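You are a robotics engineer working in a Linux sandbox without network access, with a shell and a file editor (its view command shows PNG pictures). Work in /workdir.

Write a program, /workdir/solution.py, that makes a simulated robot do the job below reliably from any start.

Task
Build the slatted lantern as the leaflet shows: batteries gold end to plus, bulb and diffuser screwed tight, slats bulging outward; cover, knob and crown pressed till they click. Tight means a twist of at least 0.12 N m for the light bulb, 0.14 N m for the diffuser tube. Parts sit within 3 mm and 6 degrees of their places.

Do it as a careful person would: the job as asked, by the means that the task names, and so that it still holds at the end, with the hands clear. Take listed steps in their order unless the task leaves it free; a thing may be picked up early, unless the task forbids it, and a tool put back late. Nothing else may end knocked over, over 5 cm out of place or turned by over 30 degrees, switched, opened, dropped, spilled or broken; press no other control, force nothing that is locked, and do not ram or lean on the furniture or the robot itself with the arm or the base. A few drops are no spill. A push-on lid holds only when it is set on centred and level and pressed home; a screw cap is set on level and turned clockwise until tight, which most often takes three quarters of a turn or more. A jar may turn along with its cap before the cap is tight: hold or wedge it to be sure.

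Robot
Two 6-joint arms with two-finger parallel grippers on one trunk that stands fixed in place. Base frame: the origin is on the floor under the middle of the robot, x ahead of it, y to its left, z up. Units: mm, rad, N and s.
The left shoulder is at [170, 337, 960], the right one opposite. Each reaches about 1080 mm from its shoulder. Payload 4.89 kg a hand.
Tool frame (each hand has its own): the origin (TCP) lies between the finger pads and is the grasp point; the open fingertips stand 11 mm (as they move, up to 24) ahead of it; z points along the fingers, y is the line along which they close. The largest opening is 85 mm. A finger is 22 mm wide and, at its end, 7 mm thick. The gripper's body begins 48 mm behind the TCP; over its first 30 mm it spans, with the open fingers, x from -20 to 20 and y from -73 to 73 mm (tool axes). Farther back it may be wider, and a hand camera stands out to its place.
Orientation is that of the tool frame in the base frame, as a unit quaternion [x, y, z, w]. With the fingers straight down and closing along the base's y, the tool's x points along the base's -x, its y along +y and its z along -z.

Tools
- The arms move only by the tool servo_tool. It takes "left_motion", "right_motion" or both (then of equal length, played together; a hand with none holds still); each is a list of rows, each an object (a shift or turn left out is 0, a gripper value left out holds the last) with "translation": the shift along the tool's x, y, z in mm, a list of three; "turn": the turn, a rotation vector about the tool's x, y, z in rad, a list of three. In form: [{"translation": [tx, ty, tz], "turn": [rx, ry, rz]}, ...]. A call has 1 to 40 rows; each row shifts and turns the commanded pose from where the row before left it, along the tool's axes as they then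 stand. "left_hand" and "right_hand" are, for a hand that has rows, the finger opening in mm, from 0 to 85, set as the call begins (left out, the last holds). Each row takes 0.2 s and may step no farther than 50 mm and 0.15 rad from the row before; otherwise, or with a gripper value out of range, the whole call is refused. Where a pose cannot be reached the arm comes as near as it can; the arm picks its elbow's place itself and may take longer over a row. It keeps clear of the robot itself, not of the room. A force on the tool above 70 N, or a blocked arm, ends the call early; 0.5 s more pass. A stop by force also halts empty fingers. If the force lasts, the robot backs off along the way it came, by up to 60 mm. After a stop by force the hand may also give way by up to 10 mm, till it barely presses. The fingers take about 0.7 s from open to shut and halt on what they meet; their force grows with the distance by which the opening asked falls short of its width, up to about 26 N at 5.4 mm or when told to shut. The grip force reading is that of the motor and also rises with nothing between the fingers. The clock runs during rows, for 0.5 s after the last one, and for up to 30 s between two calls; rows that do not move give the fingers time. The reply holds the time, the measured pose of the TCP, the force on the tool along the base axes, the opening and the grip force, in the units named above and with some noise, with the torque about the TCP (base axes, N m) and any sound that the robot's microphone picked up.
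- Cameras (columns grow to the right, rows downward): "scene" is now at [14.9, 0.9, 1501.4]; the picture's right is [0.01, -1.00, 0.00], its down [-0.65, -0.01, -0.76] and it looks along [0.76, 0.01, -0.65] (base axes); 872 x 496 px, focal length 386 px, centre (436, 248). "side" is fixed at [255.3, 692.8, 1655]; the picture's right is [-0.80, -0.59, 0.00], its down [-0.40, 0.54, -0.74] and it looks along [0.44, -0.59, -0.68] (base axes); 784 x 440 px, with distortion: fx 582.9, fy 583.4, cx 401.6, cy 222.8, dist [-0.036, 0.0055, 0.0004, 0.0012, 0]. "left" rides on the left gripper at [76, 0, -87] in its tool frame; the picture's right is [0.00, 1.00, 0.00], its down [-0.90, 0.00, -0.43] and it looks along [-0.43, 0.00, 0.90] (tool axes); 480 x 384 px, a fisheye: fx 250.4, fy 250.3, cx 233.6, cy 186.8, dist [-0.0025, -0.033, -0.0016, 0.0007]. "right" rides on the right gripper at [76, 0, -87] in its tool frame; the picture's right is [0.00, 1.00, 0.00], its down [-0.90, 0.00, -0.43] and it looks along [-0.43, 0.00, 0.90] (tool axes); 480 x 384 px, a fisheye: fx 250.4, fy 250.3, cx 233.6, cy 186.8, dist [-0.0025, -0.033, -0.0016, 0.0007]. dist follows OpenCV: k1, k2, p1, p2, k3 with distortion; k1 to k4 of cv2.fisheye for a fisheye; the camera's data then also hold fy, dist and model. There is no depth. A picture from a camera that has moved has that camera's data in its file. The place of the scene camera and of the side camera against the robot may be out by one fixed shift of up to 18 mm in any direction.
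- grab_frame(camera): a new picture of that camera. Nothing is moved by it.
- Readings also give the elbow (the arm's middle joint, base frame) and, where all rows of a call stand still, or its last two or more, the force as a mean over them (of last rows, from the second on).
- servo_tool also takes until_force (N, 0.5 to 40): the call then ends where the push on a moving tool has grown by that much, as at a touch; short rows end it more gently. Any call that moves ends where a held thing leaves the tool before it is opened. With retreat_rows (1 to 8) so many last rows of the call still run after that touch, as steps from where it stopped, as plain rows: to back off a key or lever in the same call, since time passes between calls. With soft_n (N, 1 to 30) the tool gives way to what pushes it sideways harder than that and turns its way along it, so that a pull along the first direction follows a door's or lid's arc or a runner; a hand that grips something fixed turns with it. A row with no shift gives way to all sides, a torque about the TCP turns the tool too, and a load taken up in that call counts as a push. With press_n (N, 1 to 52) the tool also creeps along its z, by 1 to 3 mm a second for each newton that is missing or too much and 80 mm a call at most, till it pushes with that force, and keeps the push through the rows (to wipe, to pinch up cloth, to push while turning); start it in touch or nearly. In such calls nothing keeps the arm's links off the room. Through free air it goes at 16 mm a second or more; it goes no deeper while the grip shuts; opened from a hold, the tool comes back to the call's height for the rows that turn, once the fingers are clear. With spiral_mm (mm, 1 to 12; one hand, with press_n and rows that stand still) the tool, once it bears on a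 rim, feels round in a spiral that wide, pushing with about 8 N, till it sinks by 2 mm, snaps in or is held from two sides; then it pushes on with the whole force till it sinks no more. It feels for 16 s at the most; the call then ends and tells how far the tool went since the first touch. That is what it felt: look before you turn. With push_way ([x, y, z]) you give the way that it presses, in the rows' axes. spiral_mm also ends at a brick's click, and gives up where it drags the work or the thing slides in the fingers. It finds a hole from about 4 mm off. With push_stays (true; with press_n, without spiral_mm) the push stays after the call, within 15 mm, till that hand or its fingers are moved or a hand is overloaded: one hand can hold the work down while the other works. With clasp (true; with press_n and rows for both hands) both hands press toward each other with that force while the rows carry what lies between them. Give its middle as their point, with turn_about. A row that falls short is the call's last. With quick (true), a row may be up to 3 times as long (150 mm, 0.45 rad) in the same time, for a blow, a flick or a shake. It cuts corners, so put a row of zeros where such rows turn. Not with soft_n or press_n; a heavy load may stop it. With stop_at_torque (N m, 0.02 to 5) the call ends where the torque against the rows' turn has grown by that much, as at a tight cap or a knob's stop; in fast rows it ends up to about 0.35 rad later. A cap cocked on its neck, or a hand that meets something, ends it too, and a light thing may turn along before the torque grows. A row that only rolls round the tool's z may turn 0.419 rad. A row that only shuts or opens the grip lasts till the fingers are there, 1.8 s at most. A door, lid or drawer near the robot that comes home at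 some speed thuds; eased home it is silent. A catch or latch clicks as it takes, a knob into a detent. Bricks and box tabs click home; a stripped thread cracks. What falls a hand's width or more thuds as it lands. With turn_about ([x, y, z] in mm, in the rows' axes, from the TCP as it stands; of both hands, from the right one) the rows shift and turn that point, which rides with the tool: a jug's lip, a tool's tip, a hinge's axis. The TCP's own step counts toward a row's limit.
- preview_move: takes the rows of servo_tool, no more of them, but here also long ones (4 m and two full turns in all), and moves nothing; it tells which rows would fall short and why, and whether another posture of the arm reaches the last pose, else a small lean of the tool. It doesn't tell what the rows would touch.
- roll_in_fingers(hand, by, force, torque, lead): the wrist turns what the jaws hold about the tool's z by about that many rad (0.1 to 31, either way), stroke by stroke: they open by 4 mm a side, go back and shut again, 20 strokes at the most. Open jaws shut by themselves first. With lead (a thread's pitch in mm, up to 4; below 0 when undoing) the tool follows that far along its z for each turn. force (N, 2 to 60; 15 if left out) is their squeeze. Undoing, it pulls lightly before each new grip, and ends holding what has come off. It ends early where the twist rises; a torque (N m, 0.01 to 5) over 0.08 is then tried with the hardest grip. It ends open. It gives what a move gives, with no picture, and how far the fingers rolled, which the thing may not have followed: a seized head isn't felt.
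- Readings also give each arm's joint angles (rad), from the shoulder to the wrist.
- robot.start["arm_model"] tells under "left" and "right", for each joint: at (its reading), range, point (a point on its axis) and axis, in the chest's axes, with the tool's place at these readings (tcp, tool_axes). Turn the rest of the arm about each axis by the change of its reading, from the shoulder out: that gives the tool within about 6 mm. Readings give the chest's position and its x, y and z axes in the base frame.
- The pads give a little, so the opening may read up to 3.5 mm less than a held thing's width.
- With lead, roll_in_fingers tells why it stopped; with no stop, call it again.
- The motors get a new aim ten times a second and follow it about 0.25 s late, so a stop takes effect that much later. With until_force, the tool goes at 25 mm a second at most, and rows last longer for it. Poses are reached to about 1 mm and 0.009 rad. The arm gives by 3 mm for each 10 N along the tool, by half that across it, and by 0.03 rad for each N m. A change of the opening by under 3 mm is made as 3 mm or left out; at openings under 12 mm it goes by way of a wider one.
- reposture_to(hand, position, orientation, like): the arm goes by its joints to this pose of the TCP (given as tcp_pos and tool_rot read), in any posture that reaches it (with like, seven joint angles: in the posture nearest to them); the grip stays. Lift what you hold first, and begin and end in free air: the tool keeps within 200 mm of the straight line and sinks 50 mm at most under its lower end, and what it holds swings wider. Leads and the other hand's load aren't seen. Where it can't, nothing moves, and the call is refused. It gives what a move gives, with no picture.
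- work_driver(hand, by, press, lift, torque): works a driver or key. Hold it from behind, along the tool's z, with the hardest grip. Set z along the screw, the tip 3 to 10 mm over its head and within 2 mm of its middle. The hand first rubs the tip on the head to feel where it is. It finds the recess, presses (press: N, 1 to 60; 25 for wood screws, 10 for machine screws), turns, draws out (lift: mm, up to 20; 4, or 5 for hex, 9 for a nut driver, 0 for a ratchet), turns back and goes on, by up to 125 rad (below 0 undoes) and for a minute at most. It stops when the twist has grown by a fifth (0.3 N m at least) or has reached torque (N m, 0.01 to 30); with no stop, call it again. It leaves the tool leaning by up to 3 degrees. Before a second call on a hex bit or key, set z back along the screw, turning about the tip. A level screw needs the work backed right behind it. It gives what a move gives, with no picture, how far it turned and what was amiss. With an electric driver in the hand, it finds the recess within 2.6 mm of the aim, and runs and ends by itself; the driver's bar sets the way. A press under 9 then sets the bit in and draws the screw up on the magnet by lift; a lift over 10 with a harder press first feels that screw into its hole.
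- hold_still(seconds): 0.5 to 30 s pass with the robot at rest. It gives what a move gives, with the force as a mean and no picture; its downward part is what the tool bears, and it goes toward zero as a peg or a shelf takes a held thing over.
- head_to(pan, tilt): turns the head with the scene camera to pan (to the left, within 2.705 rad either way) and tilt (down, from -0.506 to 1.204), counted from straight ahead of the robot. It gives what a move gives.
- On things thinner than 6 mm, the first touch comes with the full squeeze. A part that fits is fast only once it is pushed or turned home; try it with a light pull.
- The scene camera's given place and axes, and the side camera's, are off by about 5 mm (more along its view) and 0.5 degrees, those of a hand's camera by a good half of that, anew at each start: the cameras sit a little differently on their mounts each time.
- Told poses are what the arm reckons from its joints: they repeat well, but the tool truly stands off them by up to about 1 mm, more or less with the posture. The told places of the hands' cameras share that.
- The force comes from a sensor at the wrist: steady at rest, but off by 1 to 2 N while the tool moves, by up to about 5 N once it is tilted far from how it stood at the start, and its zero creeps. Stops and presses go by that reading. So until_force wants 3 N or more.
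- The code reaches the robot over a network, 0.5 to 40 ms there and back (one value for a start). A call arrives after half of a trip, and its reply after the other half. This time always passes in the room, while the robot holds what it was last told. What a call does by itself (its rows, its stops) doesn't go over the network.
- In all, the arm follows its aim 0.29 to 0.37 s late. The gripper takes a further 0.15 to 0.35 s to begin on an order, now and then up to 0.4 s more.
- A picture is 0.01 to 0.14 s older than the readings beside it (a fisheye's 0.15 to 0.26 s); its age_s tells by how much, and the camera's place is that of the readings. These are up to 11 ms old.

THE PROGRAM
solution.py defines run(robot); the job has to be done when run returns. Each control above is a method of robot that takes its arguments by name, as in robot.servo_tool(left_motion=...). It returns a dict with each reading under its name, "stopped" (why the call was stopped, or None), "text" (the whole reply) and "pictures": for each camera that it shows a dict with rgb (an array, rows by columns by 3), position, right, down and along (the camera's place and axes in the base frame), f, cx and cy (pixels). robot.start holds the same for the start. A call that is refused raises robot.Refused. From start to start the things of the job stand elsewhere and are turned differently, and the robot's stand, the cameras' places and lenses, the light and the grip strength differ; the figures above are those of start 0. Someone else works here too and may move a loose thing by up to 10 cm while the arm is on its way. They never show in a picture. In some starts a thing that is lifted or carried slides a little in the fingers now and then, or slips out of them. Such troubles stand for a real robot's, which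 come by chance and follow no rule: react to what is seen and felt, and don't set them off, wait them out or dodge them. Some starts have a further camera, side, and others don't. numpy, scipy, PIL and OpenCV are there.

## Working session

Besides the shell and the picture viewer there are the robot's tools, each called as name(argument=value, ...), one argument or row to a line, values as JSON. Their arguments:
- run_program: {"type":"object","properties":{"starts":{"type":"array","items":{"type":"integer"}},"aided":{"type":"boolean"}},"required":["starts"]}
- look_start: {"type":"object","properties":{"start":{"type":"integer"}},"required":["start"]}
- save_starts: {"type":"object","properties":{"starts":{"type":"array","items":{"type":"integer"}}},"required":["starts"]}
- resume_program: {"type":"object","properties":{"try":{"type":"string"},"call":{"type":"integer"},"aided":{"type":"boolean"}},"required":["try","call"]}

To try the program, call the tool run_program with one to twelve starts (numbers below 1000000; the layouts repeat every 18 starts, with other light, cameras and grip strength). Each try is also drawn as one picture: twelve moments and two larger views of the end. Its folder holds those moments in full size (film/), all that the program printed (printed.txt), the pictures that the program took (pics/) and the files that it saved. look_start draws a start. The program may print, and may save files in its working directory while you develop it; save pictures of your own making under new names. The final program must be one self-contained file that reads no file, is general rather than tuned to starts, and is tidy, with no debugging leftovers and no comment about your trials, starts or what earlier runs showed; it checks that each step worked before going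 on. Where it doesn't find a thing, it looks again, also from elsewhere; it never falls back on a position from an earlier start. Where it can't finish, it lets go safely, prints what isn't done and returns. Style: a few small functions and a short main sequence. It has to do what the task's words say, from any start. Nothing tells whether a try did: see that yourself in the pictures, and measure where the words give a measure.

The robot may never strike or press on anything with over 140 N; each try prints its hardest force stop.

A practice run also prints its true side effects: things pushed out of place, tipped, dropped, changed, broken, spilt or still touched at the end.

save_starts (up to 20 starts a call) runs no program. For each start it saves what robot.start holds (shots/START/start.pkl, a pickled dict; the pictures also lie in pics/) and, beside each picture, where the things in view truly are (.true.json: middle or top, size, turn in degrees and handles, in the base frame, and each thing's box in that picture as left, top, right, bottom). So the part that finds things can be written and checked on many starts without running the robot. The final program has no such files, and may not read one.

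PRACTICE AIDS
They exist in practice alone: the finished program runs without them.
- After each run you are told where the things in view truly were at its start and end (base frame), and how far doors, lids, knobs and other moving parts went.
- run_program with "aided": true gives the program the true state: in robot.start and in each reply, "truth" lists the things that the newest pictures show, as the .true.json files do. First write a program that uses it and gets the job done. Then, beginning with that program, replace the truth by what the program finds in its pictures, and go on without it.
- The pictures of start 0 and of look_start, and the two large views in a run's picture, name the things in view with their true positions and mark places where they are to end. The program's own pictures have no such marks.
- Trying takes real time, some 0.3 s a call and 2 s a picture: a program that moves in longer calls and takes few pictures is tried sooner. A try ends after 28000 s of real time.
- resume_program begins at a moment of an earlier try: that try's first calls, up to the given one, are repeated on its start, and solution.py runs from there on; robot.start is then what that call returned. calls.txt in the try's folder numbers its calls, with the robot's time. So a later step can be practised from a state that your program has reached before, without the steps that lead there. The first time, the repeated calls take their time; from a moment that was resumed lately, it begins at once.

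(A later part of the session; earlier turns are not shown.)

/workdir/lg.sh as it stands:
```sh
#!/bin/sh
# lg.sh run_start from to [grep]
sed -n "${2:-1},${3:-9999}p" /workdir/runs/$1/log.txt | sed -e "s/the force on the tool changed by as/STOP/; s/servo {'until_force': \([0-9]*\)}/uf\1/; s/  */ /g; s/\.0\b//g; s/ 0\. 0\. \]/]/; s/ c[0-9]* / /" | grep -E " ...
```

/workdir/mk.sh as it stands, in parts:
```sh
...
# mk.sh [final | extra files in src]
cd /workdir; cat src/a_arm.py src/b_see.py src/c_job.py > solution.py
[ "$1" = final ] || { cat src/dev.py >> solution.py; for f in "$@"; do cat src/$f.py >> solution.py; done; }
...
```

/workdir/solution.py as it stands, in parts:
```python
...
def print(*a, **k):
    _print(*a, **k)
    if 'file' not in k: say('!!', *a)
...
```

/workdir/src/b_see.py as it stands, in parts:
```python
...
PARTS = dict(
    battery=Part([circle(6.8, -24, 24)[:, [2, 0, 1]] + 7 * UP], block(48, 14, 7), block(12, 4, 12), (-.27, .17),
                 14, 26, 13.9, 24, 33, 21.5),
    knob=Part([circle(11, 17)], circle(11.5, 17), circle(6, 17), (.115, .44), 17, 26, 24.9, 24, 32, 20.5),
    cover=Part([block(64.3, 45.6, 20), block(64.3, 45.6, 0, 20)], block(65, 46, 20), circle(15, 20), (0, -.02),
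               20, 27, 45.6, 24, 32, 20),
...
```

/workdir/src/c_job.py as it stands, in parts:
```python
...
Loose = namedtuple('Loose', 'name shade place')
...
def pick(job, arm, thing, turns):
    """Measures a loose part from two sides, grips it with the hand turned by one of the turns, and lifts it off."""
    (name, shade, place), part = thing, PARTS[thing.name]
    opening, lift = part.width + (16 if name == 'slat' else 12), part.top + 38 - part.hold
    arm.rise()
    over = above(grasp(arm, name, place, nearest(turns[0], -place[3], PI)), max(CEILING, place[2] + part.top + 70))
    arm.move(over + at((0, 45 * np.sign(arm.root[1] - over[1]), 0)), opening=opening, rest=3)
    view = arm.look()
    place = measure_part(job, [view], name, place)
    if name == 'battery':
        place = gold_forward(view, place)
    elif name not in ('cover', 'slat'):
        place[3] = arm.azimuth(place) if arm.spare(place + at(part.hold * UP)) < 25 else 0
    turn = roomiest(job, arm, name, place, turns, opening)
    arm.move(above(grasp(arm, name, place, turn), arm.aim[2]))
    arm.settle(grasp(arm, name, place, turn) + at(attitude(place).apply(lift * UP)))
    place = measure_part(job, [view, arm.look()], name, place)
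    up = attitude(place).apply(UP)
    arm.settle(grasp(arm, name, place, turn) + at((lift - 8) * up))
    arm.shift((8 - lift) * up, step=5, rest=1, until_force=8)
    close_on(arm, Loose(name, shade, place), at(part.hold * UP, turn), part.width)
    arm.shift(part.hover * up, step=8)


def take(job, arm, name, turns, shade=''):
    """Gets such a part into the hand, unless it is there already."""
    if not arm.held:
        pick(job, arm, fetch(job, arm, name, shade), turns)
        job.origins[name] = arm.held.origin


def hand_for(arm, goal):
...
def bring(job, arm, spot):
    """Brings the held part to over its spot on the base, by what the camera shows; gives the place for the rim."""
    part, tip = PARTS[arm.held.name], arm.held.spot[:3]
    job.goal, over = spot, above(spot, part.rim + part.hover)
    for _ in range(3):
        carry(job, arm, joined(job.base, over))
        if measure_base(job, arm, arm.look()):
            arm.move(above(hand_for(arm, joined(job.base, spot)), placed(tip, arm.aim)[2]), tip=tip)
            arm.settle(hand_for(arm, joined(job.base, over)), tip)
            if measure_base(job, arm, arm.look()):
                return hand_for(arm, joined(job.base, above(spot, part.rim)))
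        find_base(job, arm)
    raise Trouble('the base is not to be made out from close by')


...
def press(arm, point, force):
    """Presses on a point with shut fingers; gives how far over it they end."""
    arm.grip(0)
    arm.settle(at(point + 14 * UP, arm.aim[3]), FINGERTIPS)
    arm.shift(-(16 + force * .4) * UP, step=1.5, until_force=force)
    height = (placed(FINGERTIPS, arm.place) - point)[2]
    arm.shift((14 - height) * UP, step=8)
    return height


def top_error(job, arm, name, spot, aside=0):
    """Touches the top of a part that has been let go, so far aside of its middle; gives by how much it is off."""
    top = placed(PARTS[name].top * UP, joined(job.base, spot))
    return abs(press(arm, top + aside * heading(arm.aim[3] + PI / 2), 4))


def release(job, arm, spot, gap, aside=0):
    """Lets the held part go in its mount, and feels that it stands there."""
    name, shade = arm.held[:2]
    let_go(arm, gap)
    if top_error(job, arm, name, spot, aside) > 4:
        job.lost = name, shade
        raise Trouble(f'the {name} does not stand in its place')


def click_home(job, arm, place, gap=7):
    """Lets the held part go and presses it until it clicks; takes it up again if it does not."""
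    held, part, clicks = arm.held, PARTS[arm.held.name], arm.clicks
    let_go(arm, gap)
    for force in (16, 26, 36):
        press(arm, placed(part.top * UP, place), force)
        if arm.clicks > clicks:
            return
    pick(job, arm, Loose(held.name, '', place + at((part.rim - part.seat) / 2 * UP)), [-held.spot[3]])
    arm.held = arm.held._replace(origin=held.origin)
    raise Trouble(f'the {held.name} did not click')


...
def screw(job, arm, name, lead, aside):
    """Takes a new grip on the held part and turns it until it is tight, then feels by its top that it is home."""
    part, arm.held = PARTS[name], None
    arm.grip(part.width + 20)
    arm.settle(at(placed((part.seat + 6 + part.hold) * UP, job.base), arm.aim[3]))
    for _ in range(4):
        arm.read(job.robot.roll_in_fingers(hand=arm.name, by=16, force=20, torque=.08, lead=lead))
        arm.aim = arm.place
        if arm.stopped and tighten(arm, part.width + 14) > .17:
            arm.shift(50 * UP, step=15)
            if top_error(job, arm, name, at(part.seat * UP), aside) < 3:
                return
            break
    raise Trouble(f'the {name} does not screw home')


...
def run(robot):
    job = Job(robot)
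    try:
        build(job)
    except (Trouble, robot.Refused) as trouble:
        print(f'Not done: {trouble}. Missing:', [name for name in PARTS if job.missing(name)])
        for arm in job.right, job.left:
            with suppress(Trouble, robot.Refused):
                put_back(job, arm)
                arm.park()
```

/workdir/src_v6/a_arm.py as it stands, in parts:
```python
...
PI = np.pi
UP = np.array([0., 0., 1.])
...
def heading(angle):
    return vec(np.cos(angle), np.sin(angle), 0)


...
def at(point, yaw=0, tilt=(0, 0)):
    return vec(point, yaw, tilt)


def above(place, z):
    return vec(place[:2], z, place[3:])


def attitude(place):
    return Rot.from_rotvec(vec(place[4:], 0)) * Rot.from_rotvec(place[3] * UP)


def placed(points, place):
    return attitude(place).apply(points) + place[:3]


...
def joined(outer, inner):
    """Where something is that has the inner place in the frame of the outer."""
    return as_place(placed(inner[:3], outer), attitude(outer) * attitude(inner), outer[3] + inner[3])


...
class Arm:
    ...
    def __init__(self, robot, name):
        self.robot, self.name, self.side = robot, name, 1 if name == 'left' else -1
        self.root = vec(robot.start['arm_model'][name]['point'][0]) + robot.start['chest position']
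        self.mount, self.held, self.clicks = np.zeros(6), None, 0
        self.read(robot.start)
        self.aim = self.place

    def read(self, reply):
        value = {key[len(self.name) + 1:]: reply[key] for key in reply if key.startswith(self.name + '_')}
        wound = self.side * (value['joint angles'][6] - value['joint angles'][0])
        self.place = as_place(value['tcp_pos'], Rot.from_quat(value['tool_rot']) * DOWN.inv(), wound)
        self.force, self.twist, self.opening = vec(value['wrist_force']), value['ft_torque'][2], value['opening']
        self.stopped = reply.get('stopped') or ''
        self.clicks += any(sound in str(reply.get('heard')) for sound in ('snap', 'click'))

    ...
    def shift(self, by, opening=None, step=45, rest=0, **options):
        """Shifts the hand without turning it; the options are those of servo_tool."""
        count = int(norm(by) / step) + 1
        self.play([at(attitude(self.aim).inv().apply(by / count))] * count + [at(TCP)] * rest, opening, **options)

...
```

```bash
cd /workdir; cp -r src src_v7pre; python3 - <<'EOF'
import re
def sub(path, old, new):
    s = open(path).read(); assert s.count(old) == 1, (old, s.count(old)); open(path, 'w').write(s.replace(old, new))
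A, C = 'src/a_arm.py', 'src/c_job.py'
sub(A, "self.mount, self.held, self.clicks = np.zeros(6), None, 0", "self.mount, self.held, self.clicked = np.zeros(6), None, False")
sub(A, "self.clicks += any(", "self.clicked |= any(")
sub(C, '''"""Measures a loose part from two sides, grips it with the hand turned by one of the turns, and lifts it off."""''',
       '''"""Measures a loose part from two sides, and grips it with the hand turned by one of the turns."""''')
sub(C, '''at(part.hold * UP, turn), part.width)
    arm.shift(part.hover * up, step=8)
''', '''at(part.hold * UP, turn), part.width)
''')
sub(C, '''        job.origins[name] = arm.held.origin
''', '''        job.origins[name] = arm.held.origin
        arm.shift(attitude(arm.held.origin).apply(PARTS[name].hover * UP), step=8)
''')
sub(C, "    job.goal, over = spot, above(spot, part.rim + part.hover)\n", "    job.goal, arm.clicked, over = spot, False, above(spot, part.rim + part.hover)\n")
sub(C, "arm.shift(-(16 + force * .4) * UP, step=1.5, until_force=force)", "arm.shift(-(25 + force * .4) * UP, step=1.5, until_force=force)")
sub(C, '''def top_error(job, arm, name, spot, aside=0):
    """Touches the top of a part that has been let go, so far aside of its middle; gives by how much it is off."""
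    top = placed(PARTS[name].top * UP, joined(job.base, spot))
    return abs(press(arm, top + aside * heading(arm.aim[3] + PI / 2), 4))
''', '''def stands(job, arm, name, spot, aside=0):
    """Touches the top of a part that has been let go, so far aside of its middle; tells whether it is home."""
    top = placed(PARTS[name].top * UP, joined(job.base, spot))
    return -8 < press(arm, top + aside * heading(arm.aim[3] + PI / 2), 4) < 3
''')
sub(C, "if top_error(job, arm, name, spot, aside) > 4:", "if not stands(job, arm, name, spot, aside):")
sub(C, "if top_error(job, arm, name, at(part.seat * UP), aside) < 3:", "if stands(job, arm, name, at(part.seat * UP), aside):")
sub(C, '''    """Lets the held part go and presses it until it clicks; takes it up again if it does not."""
    held, part, clicks = arm.held, PARTS[arm.held.name], arm.clicks
''', '''    """Lets the held part go and presses it until it has clicked; takes it up again if it does not."""
    held, part = arm.held, PARTS[arm.held.name]
''')
sub(C, '''        if arm.clicks > clicks:
            return
    pick(job, arm, Loose(held.name, '', place + at((part.rim - part.seat) / 2 * UP)), [-held.spot[3]])
    arm.held = arm.held._replace(origin=held.origin)
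''', '''        if arm.clicked:
            return
    job.lost = held[:2]
    pick(job, arm, Loose(held.name, '', place + at((part.rim - part.seat) / 2 * UP)), [-held.spot[3]])
    arm.held, job.lost = arm.held._replace(origin=held.origin), None
''')
EOF
grep -n "clicks\|top_error" src/*.py
```

```text
(no output)
```

```bash
cd /workdir; python3 - <<'EOF'
def sub(path, old, new):
    s = open(path).read(); assert s.count(old) == 1, (old, s.count(old)); open(path, 'w').write(s.replace(old, new))
C = 'src/c_job.py'
sub(C, """    except (Trouble, robot.Refused) as trouble:
        print(f'Not done""", """    except Exception as trouble:
        print(f'Not done""")
EOF
./mk.sh; awk 'length>120' src/[abc]_*.py; timeout 500 python3 t19.py 0 5 25 2>&1 | tail -8; python3 -m pyflakes solution.py 2>/dev/null | head
```

```text
   close right [10.  0. 70.] 5 hand [ 640.      0.   1070.      0.01    0.79    0.  ]
   close left [  0.   0. 129.] 5 hand [ 640.      0.   1070.     -1.57   -0.79    0.  ]
  -> [  -0.    0. -129.    0.    0.    0.] [ 640.   -0. 1070.   -0.    0.   -0.] 205 72 17
25 bulb
   close right [-0. 10. 53.] 35 hand [ 854.69 -108.83  768.95    0.61    0.12   -0.12]
   close left [10. -0.  7.] 14 hand [ 640.      0.   1070.      0.     -0.79    0.  ]
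   close right [ 0.  0. 48.] 34 hand [ 640.      0.   1070.     -1.57    0.79    0.  ]
  -> [  0.     0.   -48.    -3.14   0.    -0.  ] [ 640.    0. 1070.    0.    0.    0.] 183 71 19
```

run_program(
  starts=[49,44,55,60,61,62,63,64,65,66,67,68],
  aided=true,
)

```text
start 49: the program ran to its end; ended at 1797 s after 947 calls; force stops 0; side effects: none; picture: runs/026_start49/film.png
truly, at the start (base frame, mm): lantern base middle [898.0, -36.0, 773.0], turned -91.0 degrees; pale slat middle [896.0, 300.0, 816.0], turned -173.0 degrees; dark slat middle [911.0, 172.0, 816.0], turned -173.0 degrees; pale slat middle [901.0, 259.0, 816.0], turned -173.0 degrees; dark slat middle [917.0, 128.0, 816.0], turned -173.0 degrees; pale slat middle [906.0, 216.0, 816.0], turned -173.0 degrees; dark slat middle [796.0, 288.0, 816.0], turned -173.0 degrees; pale slat middle [807.0, 201.0, 816.0], turned -173.0 degrees; dark slat middle [801.0, 247.0, 816.0], turned -173.0 degrees; pale slat middle [817.0, 116.0, 816.0], turned -173.0 degrees; dark slat middle [812.0, 157.0, 816.0], turned -173.0 degrees; reflector ring middle [845.0, -224.0, 750.0], turned -90.0 degrees; lantern battery middle [830.0, -408.0, 751.0], turned -90.0 degrees; lantern battery middle [780.0, -408.0, 751.0], turned -90.0 degrees; battery cover middle [787.0, -311.0, 754.0], turned -90.0 degrees; dimmer knob middle [782.0, -223.0, 752.0], turned -90.0 degrees
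truly, at the end (base frame, mm): lantern base middle [733.0, -36.0, 772.0], turned -89.0 degrees; pale slat middle [709.0, -73.0, 830.0], turned -143.0 degrees; dark slat middle [739.0, 24.0, 830.0], turned 109.0 degrees; pale slat middle [707.0, -1.0, 830.0], turned 145.0 degrees; dark slat middle [810.0, -73.0, 831.0], turned -35.0 degrees; pale slat middle [779.0, -95.0, 831.0], turned -71.0 degrees; dark slat middle [697.0, -37.0, 830.0], turned -179.0 degrees; pale slat middle [778.0, 25.0, 831.0], turned 73.0 degrees; dark slat middle [741.0, -96.0, 830.0], turned -107.0 degrees; pale slat middle [822.0, -34.0, 832.0], turned 1.0 degrees; dark slat middle [810.0, 3.0, 831.0], turned 37.0 degrees; reflector ring middle [760.0, -35.0, 793.0], turned -90.0 degrees; lantern battery middle [660.0, -9.0, 765.0], turned -89.0 degrees; lantern battery middle [642.0, -9.0, 765.0], turned -89.0 degrees; battery cover middle [651.0, -9.0, 768.0], turned -89.0 degrees; dimmer knob middle [653.0, -87.0, 766.0], turned 1.0 degrees

start 44: the program ran to its end; ended at 1876 s after 1028 calls; force stops 0; side effects: none; picture: runs/026_start44/film.png
truly, at the start (base frame, mm): lantern base middle [800.0, 1.0, 773.0], turned -86.0 degrees; pale slat middle [864.0, 322.0, 816.0], turned 174.0 degrees; dark slat middle [851.0, 194.0, 816.0], turned 174.0 degrees; pale slat middle [859.0, 281.0, 816.0], turned 174.0 degrees; dark slat middle [847.0, 150.0, 816.0], turned 174.0 degrees; pale slat middle [855.0, 238.0, 816.0], turned 174.0 degrees; dark slat middle [764.0, 332.0, 816.0], turned 174.0 degrees; pale slat middle [755.0, 245.0, 816.0], turned 174.0 degrees; dark slat middle [760.0, 291.0, 816.0], turned 174.0 degrees; pale slat middle [747.0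, 160.0, 816.0], turned 174.0 degrees; dark slat middle [751.0, 201.0, 816.0], turned 174.0 degrees; reflector ring middle [800.0, -182.0, 750.0], turned -89.0 degrees; lantern battery middle [789.0, -366.0, 751.0], turned -89.0 degrees; lantern battery middle [739.0, -367.0, 751.0], turned -89.0 degrees; battery cover middle [765.0, -259.0, 754.0], turned -14.0 degrees; dimmer knob middle [737.0, -183.0, 752.0], turned -89.0 degrees
truly, at the end (base frame, mm): lantern base middle [757.0, 3.0, 773.0], turned -88.0 degrees; pale slat middle [736.0, -34.0, 831.0], turned -142.0 degrees; dark slat middle [764.0, 64.0, 831.0], turned 110.0 degrees; pale slat middle [733.0, 40.0, 831.0], turned 146.0 degrees; dark slat middle [835.0, 43.0, 831.0], turned 38.0 degrees; pale slat middle [807.0, -55.0, 831.0], turned -70.0 degrees; dark slat middle [723.0, 4.0, 832.0], turned -178.0 degrees; pale slat middle [803.0, 65.0, 831.0], turned 74.0 degrees; dark slat middle [769.0, -57.0, 832.0], turned -106.0 degrees; pale slat middle [849.0, 6.0, 831.0], turned 2.0 degrees; dark slat middle [838.0, -31.0, 831.0], turned -34.0 degrees; reflector ring middle [785.0, 4.0, 794.0], turned -89.0 degrees; lantern battery middle [684.0, 30.0, 768.0], turned -89.0 degrees; lantern battery middle [667.0, 29.0, 768.0], turned -88.0 degrees; battery cover middle [676.0, 29.0, 770.0], turned -88.0 degrees; dimmer knob middle [678.0, -49.0, 769.0], turned 3.0 degrees

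start 55: the program ran to its end; ended at 1690 s after 925 calls; force stops 0; side effects: none; picture: runs/026_start55/film.png
truly, at the start (base frame, mm): lantern base middle [730.0, -42.0, 773.0], turned -94.0 degrees; pale slat middle [779.0, 277.0, 816.0], turned 180.0 degrees; dark slat middle [779.0, 147.0, 816.0], turned -180.0 degrees; pale slat middle [779.0, 235.0, 816.0], turned -180.0 degrees; dark slat middle [779.0, 103.0, 816.0], turned -180.0 degrees; pale slat middle [779.0, 191.0, 816.0], turned -180.0 degrees; dark slat middle [679.0, 277.0, 816.0], turned 180.0 degrees; pale slat middle [679.0, 189.0, 816.0], turned 180.0 degrees; dark slat middle [679.0, 235.0, 816.0], turned -180.0 degrees; pale slat middle [679.0, 103.0, 816.0], turned -180.0 degrees; dark slat middle [679.0, 145.0, 816.0], turned 180.0 degrees; reflector ring middle [693.0, -230.0, 750.0], turned -90.0 degrees; lantern battery middle [679.0, -414.0, 751.0], turned -90.0 degrees; lantern battery middle [629.0, -414.0, 751.0], turned -90.0 degrees; battery cover middle [674.0, -304.0, 754.0], turned 38.0 degrees; dimmer knob middle [630.0, -230.0, 752.0], turned -90.0 degrees
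truly, at the end (base frame, mm): lantern base middle [726.0, -40.0, 773.0], turned -93.0 degrees; pale slat middle [701.0, -77.0, 832.0], turned -147.0 degrees; dark slat middle [802.0, -82.0, 831.0], turned -39.0 degrees; pale slat middle [704.0, -3.0, 832.0], turned 141.0 degrees; dark slat middle [807.0, -8.0, 831.0], turned 33.0 degrees; pale slat middle [777.0, 17.0, 831.0], turned 69.0 degrees; dark slat middle [691.0, -38.0, 831.0], turned 177.0 degrees; pale slat middle [768.0, -103.0, 832.0], turned -75.0 degrees; dark slat middle [730.0, -101.0, 831.0], turned -111.0 degrees; pale slat middle [817.0, -45.0, 831.0], turned -4.0 degrees; dark slat middle [738.0, 19.0, 831.0], turned 105.0 degrees; reflector ring middle [753.0, -41.0, 794.0], turned -91.0 degrees; lantern battery middle [655.0, -7.0, 768.0], turned -94.0 degrees; lantern battery middle [638.0, -6.0, 768.0], turned -94.0 degrees; battery cover middle [646.0, -7.0, 770.0], turned 86.0 degrees; dimmer knob middle [642.0, -85.0, 769.0], turned -4.0 degrees

start 60: the program ran to its end; ended at 1796 s after 967 calls; force stops 0; side effects: none; picture: runs/026_start60/film.png
truly, at the start (base frame, mm): lantern base middle [875.0, 3.0, 773.0], turned -86.0 degrees; pale slat middle [909.0, 329.0, 816.0], turned 175.0 degrees; dark slat middle [899.0, 200.0, 816.0], turned 176.0 degrees; pale slat middle [906.0, 288.0, 816.0], turned 176.0 degrees; dark slat middle [896.0, 157.0, 816.0], turned 176.0 degrees; pale slat middle [903.0, 244.0, 816.0], turned 176.0 degrees; dark slat middle [810.0, 337.0, 816.0], turned 175.0 degrees; pale slat middle [803.0, 250.0, 816.0], turned 175.0 degrees; dark slat middle [806.0, 296.0, 816.0], turned 176.0 degrees; pale slat middle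 [796.0, 164.0, 816.0], turned 176.0 degrees; dark slat middle [799.0, 206.0, 816.0], turned 175.0 degrees; reflector ring middle [843.0, -180.0, 750.0], turned -90.0 degrees; lantern battery middle [829.0, -364.0, 751.0], turned -90.0 degrees; lantern battery middle [779.0, -364.0, 751.0], turned -90.0 degrees; battery cover middle [785.0, -268.0, 754.0], turned -90.0 degrees; dimmer knob middle [780.0, -180.0, 752.0], turned -90.0 degrees
truly, at the end (base frame, mm): lantern base middle [760.0, 5.0, 772.0], turned -91.0 degrees; pale slat middle [735.0, -32.0, 830.0], turned -145.0 degrees; dark slat middle [767.0, 64.0, 831.0], turned 107.0 degrees; pale slat middle [736.0, 41.0, 830.0], turned 143.0 degrees; dark slat middle [838.0, 42.0, 831.0], turned 35.0 degrees; pale slat middle [805.0, -56.0, 831.0], turned -73.0 degrees; dark slat middle [724.0, 5.0, 830.0], turned 179.0 degrees; pale slat middle [808.0, 64.0, 831.0], turned 71.0 degrees; dark slat middle [765.0, -55.0, 830.0], turned -109.0 degrees; pale slat middle [850.0, 3.0, 832.0], turned -1.0 degrees; dark slat middle [837.0, -34.0, 831.0], turned -37.0 degrees; reflector ring middle [788.0, 4.0, 793.0], turned -90.0 degrees; lantern battery middle [689.0, 35.0, 766.0], turned -91.0 degrees; lantern battery middle [671.0, 35.0, 766.0], turned -91.0 degrees; battery cover middle [680.0, 34.0, 768.0], turned -91.0 degrees; dimmer knob middle [678.0, -44.0, 767.0], turned -1.0 degrees
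fit_crown: the crown is not where it was seen

start 61: the program ran to its end; ended at 3275 s after 1934 calls; force stops 0; side effects: none; picture: runs/026_start61/film.png
truly, at the start (base frame, mm): lantern base middle [782.0, 62.0, 773.0], turned -89.0 degrees; pale slat middle [855.0, 380.0, 816.0], turned -180.0 degrees; dark slat middle [856.0, 250.0, 816.0], turned -180.0 degrees; pale slat middle [855.0, 338.0, 816.0], turned -180.0 degrees; dark slat middle [856.0, 206.0, 816.0], turned -180.0 degrees; pale slat middle [856.0, 294.0, 816.0], turned -180.0 degrees; dark slat middle [755.0, 379.0, 816.0], turned -180.0 degrees; pale slat middle [756.0, 291.0, 816.0], turned -180.0 degrees; dark slat middle [755.0, 338.0, 816.0], turned -180.0 degrees; pale slat middle [756.0, 206.0, 816.0], turned -180.0 degrees; dark slat middle [756.0, 247.0, 816.0], turned -180.0 degrees; reflector ring middle [793.0, -130.0, 750.0], turned -90.0 degrees; lantern battery middle [779.0, -314.0, 751.0], turned -90.0 degrees; lantern battery middle [729.0, -314.0, 751.0], turned -90.0 degrees; battery cover middle [775.0, -201.0, 754.0], turned -7.0 degrees; dimmer knob middle [730.0, -130.0, 752.0], turned -90.0 degrees
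truly, at the end (base frame, mm): lantern base middle [765.0, 63.0, 773.0], turned -88.0 degrees; pale slat middle [855.0, 380.0, 816.0], turned -180.0 degrees; dark slat middle [856.0, 250.0, 816.0], turned -180.0 degrees; pale slat middle [855.0, 338.0, 816.0], turned -180.0 degrees; dark slat middle [856.0, 206.0, 816.0], turned -180.0 degrees; pale slat middle [856.0, 294.0, 816.0], turned -180.0 degrees; dark slat middle [755.0, 379.0, 816.0], turned -180.0 degrees; pale slat middle [756.0, 291.0, 816.0], turned -180.0 degrees; dark slat middle [755.0, 338.0, 816.0], turned -180.0 degrees; pale slat middle [756.0, 206.0, 816.0], turned -180.0 degrees; dark slat middle [756.0, 247.0, 816.0], turned -180.0 degrees; reflector ring middle [793.0, 64.0, 794.0], turned 158.0 degrees; lantern battery middle [692.0, 89.0, 768.0], turned -88.0 degrees; lantern battery middle [674.0, 89.0, 768.0], turned -88.0 degrees; battery cover middle [683.0, 88.0, 770.0], turned -88.0 degrees; dimmer knob middle [686.0, 10.0, 769.0], turned 3.0 degrees
fit_bulb: the bulb does not meet its mount
fit_bulb: the bulb does not go onto its mount
fit_bulb: the bulb does not go onto its mount
fit_bulb: the bulb does not go onto its mount
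fit_bulb: the bulb does not screw home
fit_bulb: the bulb is not to be seen
fit_bulb: the bulb is not to be seen
fit_bulb: the bulb is not to be seen
fit_bulb: the bulb is not to be seen
fit_bulb: the bulb is not to be seen
Not done: fit_bulb did not work. Missing: ['bulb', 'tube', 'crown', 'slat']

start 62: the program ran to its end; ended at 1712 s after 932 calls; force stops 0; side effects: none; picture: runs/026_start62/film.png
truly, at the start (base frame, mm): lantern base middle [800.0, 1.0, 773.0], turned -86.0 degrees; pale slat middle [864.0, 322.0, 816.0], turned 174.0 degrees; dark slat middle [851.0, 194.0, 816.0], turned 174.0 degrees; pale slat middle [859.0, 281.0, 816.0], turned 174.0 degrees; dark slat middle [847.0, 150.0, 816.0], turned 174.0 degrees; pale slat middle [855.0, 238.0, 816.0], turned 174.0 degrees; dark slat middle [764.0, 332.0, 816.0], turned 174.0 degrees; pale slat middle [755.0, 245.0, 816.0], turned 174.0 degrees; dark slat middle [760.0, 291.0, 816.0], turned 174.0 degrees; pale slat middle [747.0, 160.0, 816.0], turned 174.0 degrees; dark slat middle [751.0, 201.0, 816.0], turned 174.0 degrees; reflector ring middle [800.0, -182.0, 750.0], turned -89.0 degrees; lantern battery middle [789.0, -366.0, 751.0], turned -89.0 degrees; lantern battery middle [739.0, -367.0, 751.0], turned -89.0 degrees; battery cover middle [765.0, -259.0, 754.0], turned -14.0 degrees; dimmer knob middle [737.0, -183.0, 752.0], turned -89.0 degrees
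truly, at the end (base frame, mm): lantern base middle [754.0, 1.0, 773.0], turned -88.0 degrees; pale slat middle [732.0, -37.0, 831.0], turned -142.0 degrees; dark slat middle [760.0, 61.0, 831.0], turned 110.0 degrees; pale slat middle [731.0, 39.0, 832.0], turned 146.0 degrees; dark slat middle [832.0, 41.0, 831.0], turned 38.0 degrees; pale slat middle [804.0, -57.0, 831.0], turned -70.0 degrees; dark slat middle [719.0, 0.0, 831.0], turned -178.0 degrees; pale slat middle [799.0, 63.0, 831.0], turned 74.0 degrees; dark slat middle [765.0, -59.0, 831.0], turned -106.0 degrees; pale slat middle [845.0, 5.0, 831.0], turned 2.0 degrees; dark slat middle [836.0, -31.0, 832.0], turned -34.0 degrees; reflector ring middle [782.0, 3.0, 794.0], turned -89.0 degrees; lantern battery middle [681.0, 27.0, 768.0], turned -88.0 degrees; lantern battery middle [663.0, 27.0, 768.0], turned -88.0 degrees; battery cover middle [672.0, 26.0, 770.0], turned -88.0 degrees; dimmer knob middle [675.0, -52.0, 769.0], turned 3.0 degrees
fit_crown: the crown is not where it was seen

start 63: the program ran to its end; ended at 1726 s after 955 calls; force stops 0; side effects: none; picture: runs/026_start63/film.png
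truly, at the start (base frame, mm): lantern base middle [818.0, -2.0, 773.0], turned -91.0 degrees; pale slat middle [874.0, 356.0, 816.0], turned -179.0 degrees; dark slat middle [877.0, 226.0, 816.0], turned -179.0 degrees; pale slat middle [875.0, 314.0, 816.0], turned -179.0 degrees; dark slat middle [878.0, 182.0, 816.0], turned -179.0 degrees; pale slat middle [876.0, 270.0, 816.0], turned -179.0 degrees; dark slat middle [774.0, 353.0, 816.0], turned -179.0 degrees; pale slat middle [776.0, 265.0, 816.0], turned -179.0 degrees; dark slat middle [775.0, 312.0, 816.0], turned -179.0 degrees; pale slat middle [778.0, 180.0, 816.0], turned -179.0 degrees; dark slat middle [777.0, 221.0, 816.0], turned -179.0 degrees; reflector ring middle [793.0, -180.0, 750.0], turned -90.0 degrees; lantern battery middle [779.0, -364.0, 751.0], turned -90.0 degrees; lantern battery middle [729.0, -364.0, 751.0], turned -90.0 degrees; battery cover middle [749.0, -265.0, 754.0], turned -54.0 degrees; dimmer knob middle [730.0, -180.0, 752.0], turned -90.0 degrees
truly, at the end (base frame, mm): lantern base middle [752.0, -3.0, 773.0], turned -89.0 degrees; pale slat middle [729.0, -40.0, 831.0], turned -144.0 degrees; dark slat middle [760.0, 57.0, 831.0], turned 109.0 degrees; pale slat middle [727.0, 33.0, 832.0], turned 145.0 degrees; dark slat middle [831.0, 33.0, 832.0], turned 37.0 degrees; pale slat middle [800.0, -62.0, 831.0], turned -71.0 degrees; dark slat middle [717.0, -5.0, 832.0], turned -179.0 degrees; pale slat middle [799.0, 57.0, 831.0], turned 73.0 degrees; dark slat middle [761.0, -63.0, 831.0], turned -107.0 degrees; pale slat middle [843.0, -2.0, 831.0], turned 1.0 degrees; dark slat middle [831.0, -39.0, 831.0], turned -35.0 degrees; reflector ring middle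 [779.0, -2.0, 794.0], turned -90.0 degrees; lantern battery middle [679.0, 25.0, 768.0], turned -90.0 degrees; lantern battery middle [662.0, 25.0, 768.0], turned -90.0 degrees; battery cover middle [671.0, 24.0, 770.0], turned -90.0 degrees; dimmer knob middle [671.0, -54.0, 769.0], turned 1.0 degrees
fit_crown: the crown is not where it was seen

start 64: the program ran to its end; ended at 1677 s after 933 calls; force stops 0; side effects: none; picture: runs/026_start64/film.png
truly, at the start (base frame, mm): lantern base middle [814.0, 60.0, 773.0], turned -91.0 degrees; pale slat middle [845.0, 394.0, 816.0], turned -172.0 degrees; dark slat middle [862.0, 266.0, 816.0], turned -172.0 degrees; pale slat middle [850.0, 353.0, 816.0], turned -172.0 degrees; dark slat middle [868.0, 222.0, 816.0], turned -172.0 degrees; pale slat middle [856.0, 309.0, 816.0], turned -172.0 degrees; dark slat middle [746.0, 380.0, 816.0], turned -172.0 degrees; pale slat middle [758.0, 293.0, 816.0], turned -172.0 degrees; dark slat middle [751.0, 339.0, 816.0], turned -172.0 degrees; pale slat middle [769.0, 208.0, 816.0], turned -172.0 degrees; dark slat middle [764.0, 249.0, 816.0], turned -172.0 degrees; reflector ring middle [792.0, -130.0, 750.0], turned -90.0 degrees; lantern battery middle [778.0, -314.0, 751.0], turned -90.0 degrees; lantern battery middle [728.0, -314.0, 751.0], turned -90.0 degrees; battery cover middle [734.0, -218.0, 754.0], turned -90.0 degrees; dimmer knob middle [729.0, -130.0, 752.0], turned -90.0 degrees
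truly, at the end (base frame, mm): lantern base middle [766.0, 59.0, 773.0], turned -89.0 degrees; pale slat middle [743.0, 23.0, 832.0], turned -143.0 degrees; dark slat middle [773.0, 119.0, 831.0], turned 109.0 degrees; pale slat middle [742.0, 95.0, 831.0], turned 145.0 degrees; dark slat middle [844.0, 97.0, 831.0], turned 37.0 degrees; pale slat middle [815.0, 0.0, 831.0], turned -71.0 degrees; dark slat middle [731.0, 58.0, 831.0], turned -179.0 degrees; pale slat middle [812.0, 120.0, 831.0], turned 73.0 degrees; dark slat middle [776.0, -1.0, 831.0], turned -107.0 degrees; pale slat middle [857.0, 62.0, 832.0], turned 1.0 degrees; dark slat middle [847.0, 25.0, 832.0], turned -35.0 degrees; reflector ring middle [794.0, 60.0, 794.0], turned -90.0 degrees; lantern battery middle [693.0, 86.0, 768.0], turned -88.0 degrees; lantern battery middle [676.0, 86.0, 768.0], turned -88.0 degrees; battery cover middle [684.0, 85.0, 770.0], turned -88.0 degrees; dimmer knob middle [686.0, 7.0, 769.0], turned 2.0 degrees

start 65: the program ran to its end; ended at 1725 s after 987 calls; force stops 0; side effects: none; picture: runs/026_start65/film.png
truly, at the start (base frame, mm): lantern base middle [737.0, 47.0, 773.0], turned -92.0 degrees; pale slat middle [752.0, 401.0, 816.0], turned -177.0 degrees; dark slat middle [758.0, 271.0, 816.0], turned -177.0 degrees; pale slat middle [754.0, 359.0, 816.0], turned -177.0 degrees; dark slat middle [760.0, 227.0, 816.0], turned -177.0 degrees; pale slat middle [756.0, 315.0, 816.0], turned -177.0 degrees; dark slat middle [652.0, 396.0, 816.0], turned -177.0 degrees; pale slat middle [657.0, 308.0, 816.0], turned -177.0 degrees; dark slat middle [654.0, 355.0, 816.0], turned -177.0 degrees; pale slat middle [661.0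, 223.0, 816.0], turned -177.0 degrees; dark slat middle [659.0, 264.0, 816.0], turned -177.0 degrees; reflector ring middle [693.0, -130.0, 750.0], turned -90.0 degrees; lantern battery middle [679.0, -314.0, 751.0], turned -90.0 degrees; lantern battery middle [629.0, -314.0, 751.0], turned -90.0 degrees; battery cover middle [662.0, -224.0, 754.0], turned -56.0 degrees; dimmer knob middle [630.0, -130.0, 752.0], turned -90.0 degrees
truly, at the end (base frame, mm): lantern base middle [737.0, 48.0, 773.0], turned -94.0 degrees; pale slat middle [711.0, 14.0, 832.0], turned -148.0 degrees; dark slat middle [812.0, 4.0, 832.0], turned -40.0 degrees; pale slat middle [717.0, 86.0, 831.0], turned 140.0 degrees; dark slat middle [818.0, 79.0, 831.0], turned 32.0 degrees; pale slat middle [789.0, 104.0, 831.0], turned 68.0 degrees; dark slat middle [702.0, 51.0, 831.0], turned 176.0 degrees; pale slat middle [780.0, -15.0, 831.0], turned -76.0 degrees; dark slat middle [741.0, -12.0, 831.0], turned -112.0 degrees; pale slat middle [828.0, 41.0, 831.0], turned -4.0 degrees; dark slat middle [750.0, 107.0, 831.0], turned 104.0 degrees; reflector ring middle [765.0, 46.0, 794.0], turned -92.0 degrees; lantern battery middle [667.0, 82.0, 768.0], turned -94.0 degrees; lantern battery middle [650.0, 83.0, 768.0], turned -94.0 degrees; battery cover middle [658.0, 82.0, 770.0], turned -94.0 degrees; dimmer knob middle [653.0, 4.0, 769.0], turned -5.0 degrees

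start 66: the program ran to its end; ended at 1695 s after 886 calls; force stops 0; side effects: none; picture: runs/026_start66/film.png
truly, at the start (base frame, mm): lantern base middle [841.0, 60.0, 773.0], turned -87.0 degrees; pale slat middle [875.0, 383.0, 816.0], turned 173.0 degrees; dark slat middle [860.0, 254.0, 816.0], turned 173.0 degrees; pale slat middle [870.0, 342.0, 816.0], turned 173.0 degrees; dark slat middle [855.0, 211.0, 816.0], turned 173.0 degrees; pale slat middle [865.0, 298.0, 816.0], turned 173.0 degrees; dark slat middle [776.0, 394.0, 816.0], turned 173.0 degrees; pale slat middle [766.0, 307.0, 816.0], turned 173.0 degrees; dark slat middle [771.0, 353.0, 816.0], turned 173.0 degrees; pale slat middle [756.0, 222.0, 816.0], turned 173.0 degrees; dark slat middle [761.0, 263.0, 816.0], turned 173.0 degrees; reflector ring middle [793.0, -130.0, 750.0], turned -90.0 degrees; lantern battery middle [779.0, -314.0, 751.0], turned -90.0 degrees; lantern battery middle [729.0, -314.0, 751.0], turned -90.0 degrees; battery cover middle [743.0, -236.0, 754.0], turned -173.0 degrees; dimmer knob middle [730.0, -130.0, 752.0], turned -90.0 degrees
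truly, at the end (base frame, mm): lantern base middle [767.0, 60.0, 773.0], turned -86.0 degrees; pale slat middle [747.0, 22.0, 831.0], turned -140.0 degrees; dark slat middle [773.0, 122.0, 832.0], turned 112.0 degrees; pale slat middle [742.0, 96.0, 831.0], turned 148.0 degrees; dark slat middle [843.0, 103.0, 831.0], turned 40.0 degrees; pale slat middle [819.0, 4.0, 831.0], turned -68.0 degrees; dark slat middle [732.0, 58.0, 831.0], turned -175.0 degrees; pale slat middle [810.0, 123.0, 831.0], turned 76.0 degrees; dark slat middle [782.0, 1.0, 832.0], turned -104.0 degrees; pale slat middle [858.0, 65.0, 832.0], turned 4.0 degrees; dark slat middle [850.0, 30.0, 832.0], turned -32.0 degrees; reflector ring middle [795.0, 63.0, 794.0], turned -90.0 degrees; lantern battery middle [693.0, 84.0, 768.0], turned -86.0 degrees; lantern battery middle [675.0, 83.0, 768.0], turned -85.0 degrees; battery cover middle [684.0, 83.0, 770.0], turned -86.0 degrees; dimmer knob middle [690.0, 5.0, 769.0], turned 4.0 degrees

start 67: the program ran to its end; ended at 1836 s after 969 calls; force stops 0; side effects: none; picture: runs/026_start67/film.png
truly, at the start (base frame, mm): lantern base middle [898.0, -36.0, 773.0], turned -91.0 degrees; pale slat middle [896.0, 300.0, 816.0], turned -173.0 degrees; dark slat middle [911.0, 172.0, 816.0], turned -173.0 degrees; pale slat middle [901.0, 259.0, 816.0], turned -173.0 degrees; dark slat middle [917.0, 128.0, 816.0], turned -173.0 degrees; pale slat middle [906.0, 216.0, 816.0], turned -173.0 degrees; dark slat middle [796.0, 288.0, 816.0], turned -173.0 degrees; pale slat middle [807.0, 201.0, 816.0], turned -173.0 degrees; dark slat middle [801.0, 247.0, 816.0], turned -173.0 degrees; pale slat middle [817.0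, 116.0, 816.0], turned -173.0 degrees; dark slat middle [812.0, 157.0, 816.0], turned -173.0 degrees; reflector ring middle [845.0, -224.0, 750.0], turned -90.0 degrees; lantern battery middle [830.0, -408.0, 751.0], turned -90.0 degrees; lantern battery middle [780.0, -408.0, 751.0], turned -90.0 degrees; battery cover middle [787.0, -311.0, 754.0], turned -90.0 degrees; dimmer knob middle [782.0, -223.0, 752.0], turned -90.0 degrees
truly, at the end (base frame, mm): lantern base middle [731.0, -34.0, 772.0], turned -96.0 degrees; pale slat middle [702.0, -67.0, 830.0], turned -150.0 degrees; dark slat middle [744.0, 25.0, 830.0], turned 102.0 degrees; pale slat middle [709.0, 4.0, 830.0], turned 138.0 degrees; dark slat middle [803.0, -80.0, 831.0], turned -42.0 degrees; pale slat middle [770.0, -98.0, 831.0], turned -78.0 degrees; dark slat middle [695.0, -30.0, 830.0], turned 174.0 degrees; pale slat middle [783.0, 22.0, 831.0], turned 66.0 degrees; dark slat middle [732.0, -94.0, 830.0], turned -114.0 degrees; pale slat middle [820.0, -43.0, 832.0], turned -6.0 degrees; dark slat middle [812.0, -4.0, 832.0], turned 30.0 degrees; reflector ring middle [758.0, -36.0, 793.0], turned -95.0 degrees; lantern battery middle [662.0, 2.0, 765.0], turned -96.0 degrees; lantern battery middle [644.0, 4.0, 765.0], turned -95.0 degrees; battery cover middle [653.0, 2.0, 768.0], turned -96.0 degrees; dimmer knob middle [645.0, -75.0, 766.0], turned -6.0 degrees
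fit_ring: the ring is not where it was seen

start 68: the program ran to its end; ended at 1771 s after 957 calls; force stops 0; side effects: none; picture: runs/026_start68/film.png
truly, at the start (base frame, mm): lantern base middle [795.0, 40.0, 773.0], turned -90.0 degrees; pale slat middle [819.0, 397.0, 816.0], turned 177.0 degrees; dark slat middle [813.0, 267.0, 816.0], turned 177.0 degrees; pale slat middle [817.0, 355.0, 816.0], turned 177.0 degrees; dark slat middle [811.0, 223.0, 816.0], turned 177.0 degrees; pale slat middle [815.0, 311.0, 816.0], turned 177.0 degrees; dark slat middle [719.0, 401.0, 816.0], turned 177.0 degrees; pale slat middle [715.0, 313.0, 816.0], turned 177.0 degrees; dark slat middle [717.0, 360.0, 816.0], turned 177.0 degrees; pale slat middle [711.0, 228.0, 816.0], turned 177.0 degrees; dark slat middle [713.0, 269.0, 816.0], turned 177.0 degrees; reflector ring middle [743.0, -130.0, 750.0], turned -90.0 degrees; lantern battery middle [729.0, -314.0, 751.0], turned -90.0 degrees; lantern battery middle [679.0, -314.0, 751.0], turned -90.0 degrees; battery cover middle [704.0, -204.0, 754.0], turned 14.0 degrees; dimmer knob middle [680.0, -130.0, 752.0], turned -90.0 degrees
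truly, at the end (base frame, mm): lantern base middle [777.0, 40.0, 773.0], turned -92.0 degrees; pale slat middle [752.0, 3.0, 831.0], turned -146.0 degrees; dark slat middle [854.0, 1.0, 831.0], turned -38.0 degrees; pale slat middle [755.0, 78.0, 831.0], turned 142.0 degrees; dark slat middle [856.0, 76.0, 832.0], turned 34.0 degrees; pale slat middle [826.0, 99.0, 831.0], turned 70.0 degrees; dark slat middle [742.0, 41.0, 831.0], turned 178.0 degrees; pale slat middle [822.0, -22.0, 831.0], turned -74.0 degrees; dark slat middle [783.0, -20.0, 831.0], turned -110.0 degrees; pale slat middle [867.0, 37.0, 831.0], turned -2.0 degrees; dark slat middle [787.0, 99.0, 831.0], turned 106.0 degrees; reflector ring middle [804.0, 39.0, 794.0], turned -92.0 degrees; lantern battery middle [706.0, 71.0, 768.0], turned -92.0 degrees; lantern battery middle [688.0, 72.0, 768.0], turned -92.0 degrees; battery cover middle [697.0, 71.0, 770.0], turned 88.0 degrees; dimmer knob middle [694.0, -7.0, 769.0], turned -5.0 degrees
```

```bash
cd /workdir; ./lg.sh 026_start61 | awk '/DONE fit_ring/{f=1} f' | head -150
```

```text
[450s p41] DONE fit_ring
[462s p43] part bulb [ 860.01 -130.68 744.75] 0.79 
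[484s p43] carried to z 94
[484s p44] base [792.41 62.44] 0.0305 0.96 
[487s p45] base [792.52 62.49] 0.0314 0.94 
[502s p45] touch [-0.1 -0.2 -1.4] S
[513s p45] dip [ 0.5 -0.1 0.6] S
[520s p45] dip [ 0.3 -0.1 0.4] S
[532s p45] dip [ 0.1 -0.9 0.1] S
[542s p45] dip [0.7 0.4 0.5] S
[553s p45] dip [-0.4 0.1 0.5] S
[563s p45] dip [ 0.5 -0.4 0.4] S
[574s p45] dip [ 0.9 -0.6 0.6] S
[582s p45] dip [0.8 0.1 0.2] S
[592s p45] dip [-0.1 -0.6 0.2] S
[603s p45] dip [-0. -0.4 0.5] S
[610s p45] dip [-0.3 0.3 0.6] S
[621s p45] dip [0.5 0. 0.7] S
[631s p45] dip [-0.1 -0.6 0.5] S
[632s p45] NOT in 0.9
[635s p45] carried to z 94
[635s p46] base [792.38 62.49] 0.0307 0.96 
[642s p47] base [792.58 62.55] 0.0314 0.95 
[660s p47] touch [ 0.4 -0.4 -6.4] 
[660s p47] !! fit_bulb: the bulb does not meet its mount
[670s p47] carried to z 90
[687s p49] base [792.15 63.93] 0.0356 0.94 
[687s p49] find_base [792.15 63.93 740.75 0.04]
[696s p53] fallen bulb 10
[696s p53] guess 0.7 1 [860. -74. 762.] tilt 106 
[696s p53] guess 0.52 1 [855. 228. 754.] tilt 93 
[696s p53] guess 0.53 0.97 [818. 69. 789.] tilt 76 
[724s p55] closer [-0.08 -0.1 1.49] 0.51
[734s p55] close right hold [-3. 10. 53.] off [-0.36 0.28 0.21 -6.25 0.28 0.09] w 34.8 34.1 hand [863.3 -52.3 767. 1.5 -0.2 0. ]
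[767s p55] close left hold [10. 3. 7.] off [-0.1 0.22 0.69 0. -0. -0. ] w 13.5 13.7 hand [ 639.4 0.3 1069.4 0.1 -0.8 0. ]
[772s p55] handed [-0.3 2.8 0.1] 
[794s p55] close right hold [ 0. 0. 48.] off [-0.02 -0.43 1.05 0.] w 34.4 34.3 hand [ 639.8 0.4 1069.8 1.6 0.8 -0. ]
[798s p55] handed [ 2.4 -3.2 2.7] 
[805s p55] RETRIEVED True
[819s p55] carried to z 281
[819s p56] base [793.32 63.54] 0.0353 0.96 
[824s p57] base [793.03 63.77] 0.0364 0.96 
[840s p57] touch [-0.8 -0.6 -1. ] S
[852s p57] dip [ 0.2 0.2 -0.3] S
[858s p57] dip [ 0.2 0.3 -0.4] S
[868s p57] dip [ 0.1 0.5 -0.5] S
[879s p57] dip [ 0.2 -0.1 0.1] S
[884s p57] dip [ 0. 0.2 -0.2] S
[892s p57] dip [-0. 0. -0.1] S
[898s p57] dip [-0.1 -0.2 -0.6] S
[907s p57] dip [ 0.3 0.5 -0.2] S
[916s p57] dip [-0.3 0.4 -0.1] S
[923s p57] dip [-0.7 -0.1 -0.2] S
[930s p57] dip [0. 0.4 0.2] S
[938s p57] dip [ 0.6 -0.2 -0.2] S
[945s p57] dip [-0.1 -0.1 -0.6] S
[946s p57] NOT in 1.3
[950s p57] carried to z 93
[950s p58] base [792.53 63.71] 0.0365 0.95 
[957s p59] base [792.99 63.63] 0.0359 0.94 
[973s p59] touch [-0.6 0.2 -1.1] S
[981s p59] dip [0.2 0.7 0.1] S
[987s p59] dip [-0.2 0. -0.3] S
[994s p59] dip [-0.1 0.4 -0.2] S
[1005s p59] dip [ 0.1 -0.3 -0.1] S
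[1014s p59] dip [-0. 0.1 -0. ] S
[1025s p59] dip [ 0.3 0.5 -0. ] S
[1033s p59] dip [-0. 0.2 -0.2] S
[1040s p59] dip [-0.2 -0.1 -0.3] S
[1052s p59] dip [-0.3 0.1 -0.2] S
[1060s p59] dip [0.2 0.2 0.2] S
[1070s p59] dip [-0.4 0.2 -0. ] S
[1081s p59] dip [-0.7 -0.1 -0.2] S
[1092s p59] dip [-0.1 -0.1 -0.6] S
[1093s p59] NOT in 1.2
[1096s p59] carried to z 93
[1096s p60] base [792.72 63.75] 0.0362 0.95 
[1099s p61] base [792.66 63.72] 0.0364 0.95 
[1113s p61] touch [ 0.5 -0.3 -1.1] S
[1123s p61] dip [-0.2 0.2 -0.2] S
[1134s p61] dip [ 0.3 -0.1 -0.4] S
[1145s p61] dip [ 0.3 -0.6 -0.1] S
[1156s p61] dip [ 0.4 -0.1 -0.1] S
[1168s p61] dip [-1. 0. -0.3] S
[1179s p61] dip [ 0.2 -0. -0.3] S
[1184s p61] dip [-0.1 0.1 -0.3] S
[1196s p61] dip [ 0.5 1. -0.5] S
[1207s p61] dip [ 0.1 -0.3 0. ] S
[1218s p61] dip [-0. 0.6 -0.1] S
[1228s p61] dip [0.3 0.2 0. ] S
[1239s p61] dip [-0.3 0.4 -0.4] S
[1251s p61] dip [-0.1 0.1 -0.7] S
[1252s p61] NOT in 1.2
[1255s p61] carried to z 93
[1255s p62] base [792.88 63.64] 0.037 0.95 
[1258s p63] base [792.82 63.66] 0.0363 0.95 
[1269s p63] touch [ 0.4 0.1 -0.9] S
[1280s p63] dip [ 0.4 -0.8 -0.4] S
[1291s p63] dip [ 0. 0.5 -0.4] S
[1302s p63] dip [ 0. 0.1 -0.5] S
[1312s p63] dip [-1.1 0.9 -0.3] S
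[1319s p63] dip [-0.5 -0. -0.4] S
[1330s p63] dip [-0.1 -0.6 -0.6] S
[1342s p63] dip [-0. -0.6 -0.6] S
[1353s p63] dip [ 0.5 0.5 -0.5] S
[1360s p63] dip [ 0.2 0. -0.4] S
[1371s p63] dip [-0.4 0. -0.3] S
[1378s p63] dip [ 0. 0. -0.2] S
[1388s p63] dip [ 0.1 0.2 -0.5] S
[1399s p63] dip [-0.1 0.1 -0.9] S
[1405s p63] dip [ 0.8 0.1 -0.9] S
[1416s p63] dip [-0.3 -0.1 -0.7] S
[1416s p63] NOT in 1.3
[1418s p63] !! fit_bulb: the bulb does not go onto its mount
[1427s p63] carried to z 97
[1445s p65] base [792.09 64. ] 0.0363 0.94 
[1445s p65] find_base [792.09 64. 740.75 0.04]
[1454s p69] fallen bulb 12
[1454s p69] guess 0.64 1 [ 863. -102. 760.] tilt 83 
[1454s p69] guess 0.59 0.92 [791. 63. 806.] tilt 18 
[1454s p69] guess 0.39 1 [ 855. -115. 787.] tilt 17 
[1482s p71] closer [0.57 3.42 4.2 ] 0.57
[1495s p71] close right hold [ 3. 10. 53.] off [-0.36 0.24 -7.25 0. -0. 0.01] w 34.8 34.3 hand [ 881.2 -101.1 781.6 -0.3 -0.3 -0. ]
[1526s p71] close left hold [10. -3. 7.] off [-0.04 0.15 0.8 -0. 0. -0. ] w 13.6 13.7 hand [ 640.5 -0.2 1068.7 0. -0.8 0. ]
[1531s p71] handed [-0.8 3.4 0.5] 
[1555s p71] close right hold [ 0. 0. 48.] off [ 0.7 0.13 -0.66 6.28 -0. -0. ] w 34.4 34.1 hand [ 641. -0.2 1071. -1.6 0.8 0. ]
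[1560s p71] handed [ 1.8 -4.1 3.1] 
[1566s p71] RETRIEVED True
[1580s p71] carried to z 281
[1580s p72] base [793.27 63.5 ] 0.0357 0.95 
[1589s p73] base [792.85 63.96] 0.0365 0.96 
[1606s p73] touch [ 0.4 1. -2.8] S
[1616s p73] dip [-0.5 -0.8 1.4] S
[1626s p73] dip [-0.6 0.2 1.5] S
[1637s p73] dip [0.3 0.5 1.3] S
[1647s p73] dip [ 0.6 -0.4 1.1] S
[1654s p73] dip [ 0.4 -0.1 1.4] S
[1659s p73] dip [-0.1 0.2 1.4] S
[1669s p73] dip [-0.1 -0.6 1.6] S
[1678s p73] dip [ 0.2 -0.3 1.5] S
[1687s p73] dip [-0. 0.2 1.2] S
[1693s p73] dip [ 0.4 -0.1 1.7] S
[1703s p73] dip [ 0.1 -0.8 1.5] S
[1713s p73] dip [0.3 0.4 1.5] S
[1719s p73] dip [0.4 0.4 1.5] S
[1720s p73] NOT in -0.5
[1724s p73] carried to z 92
[1724s p74] base [792.77 63.66] 0.0371 0.96 
[1731s p75] base [792.85 63.53] 0.0373 0.95 
[1744s p75] touch [ 0.4 0.8 -1.8] S
```

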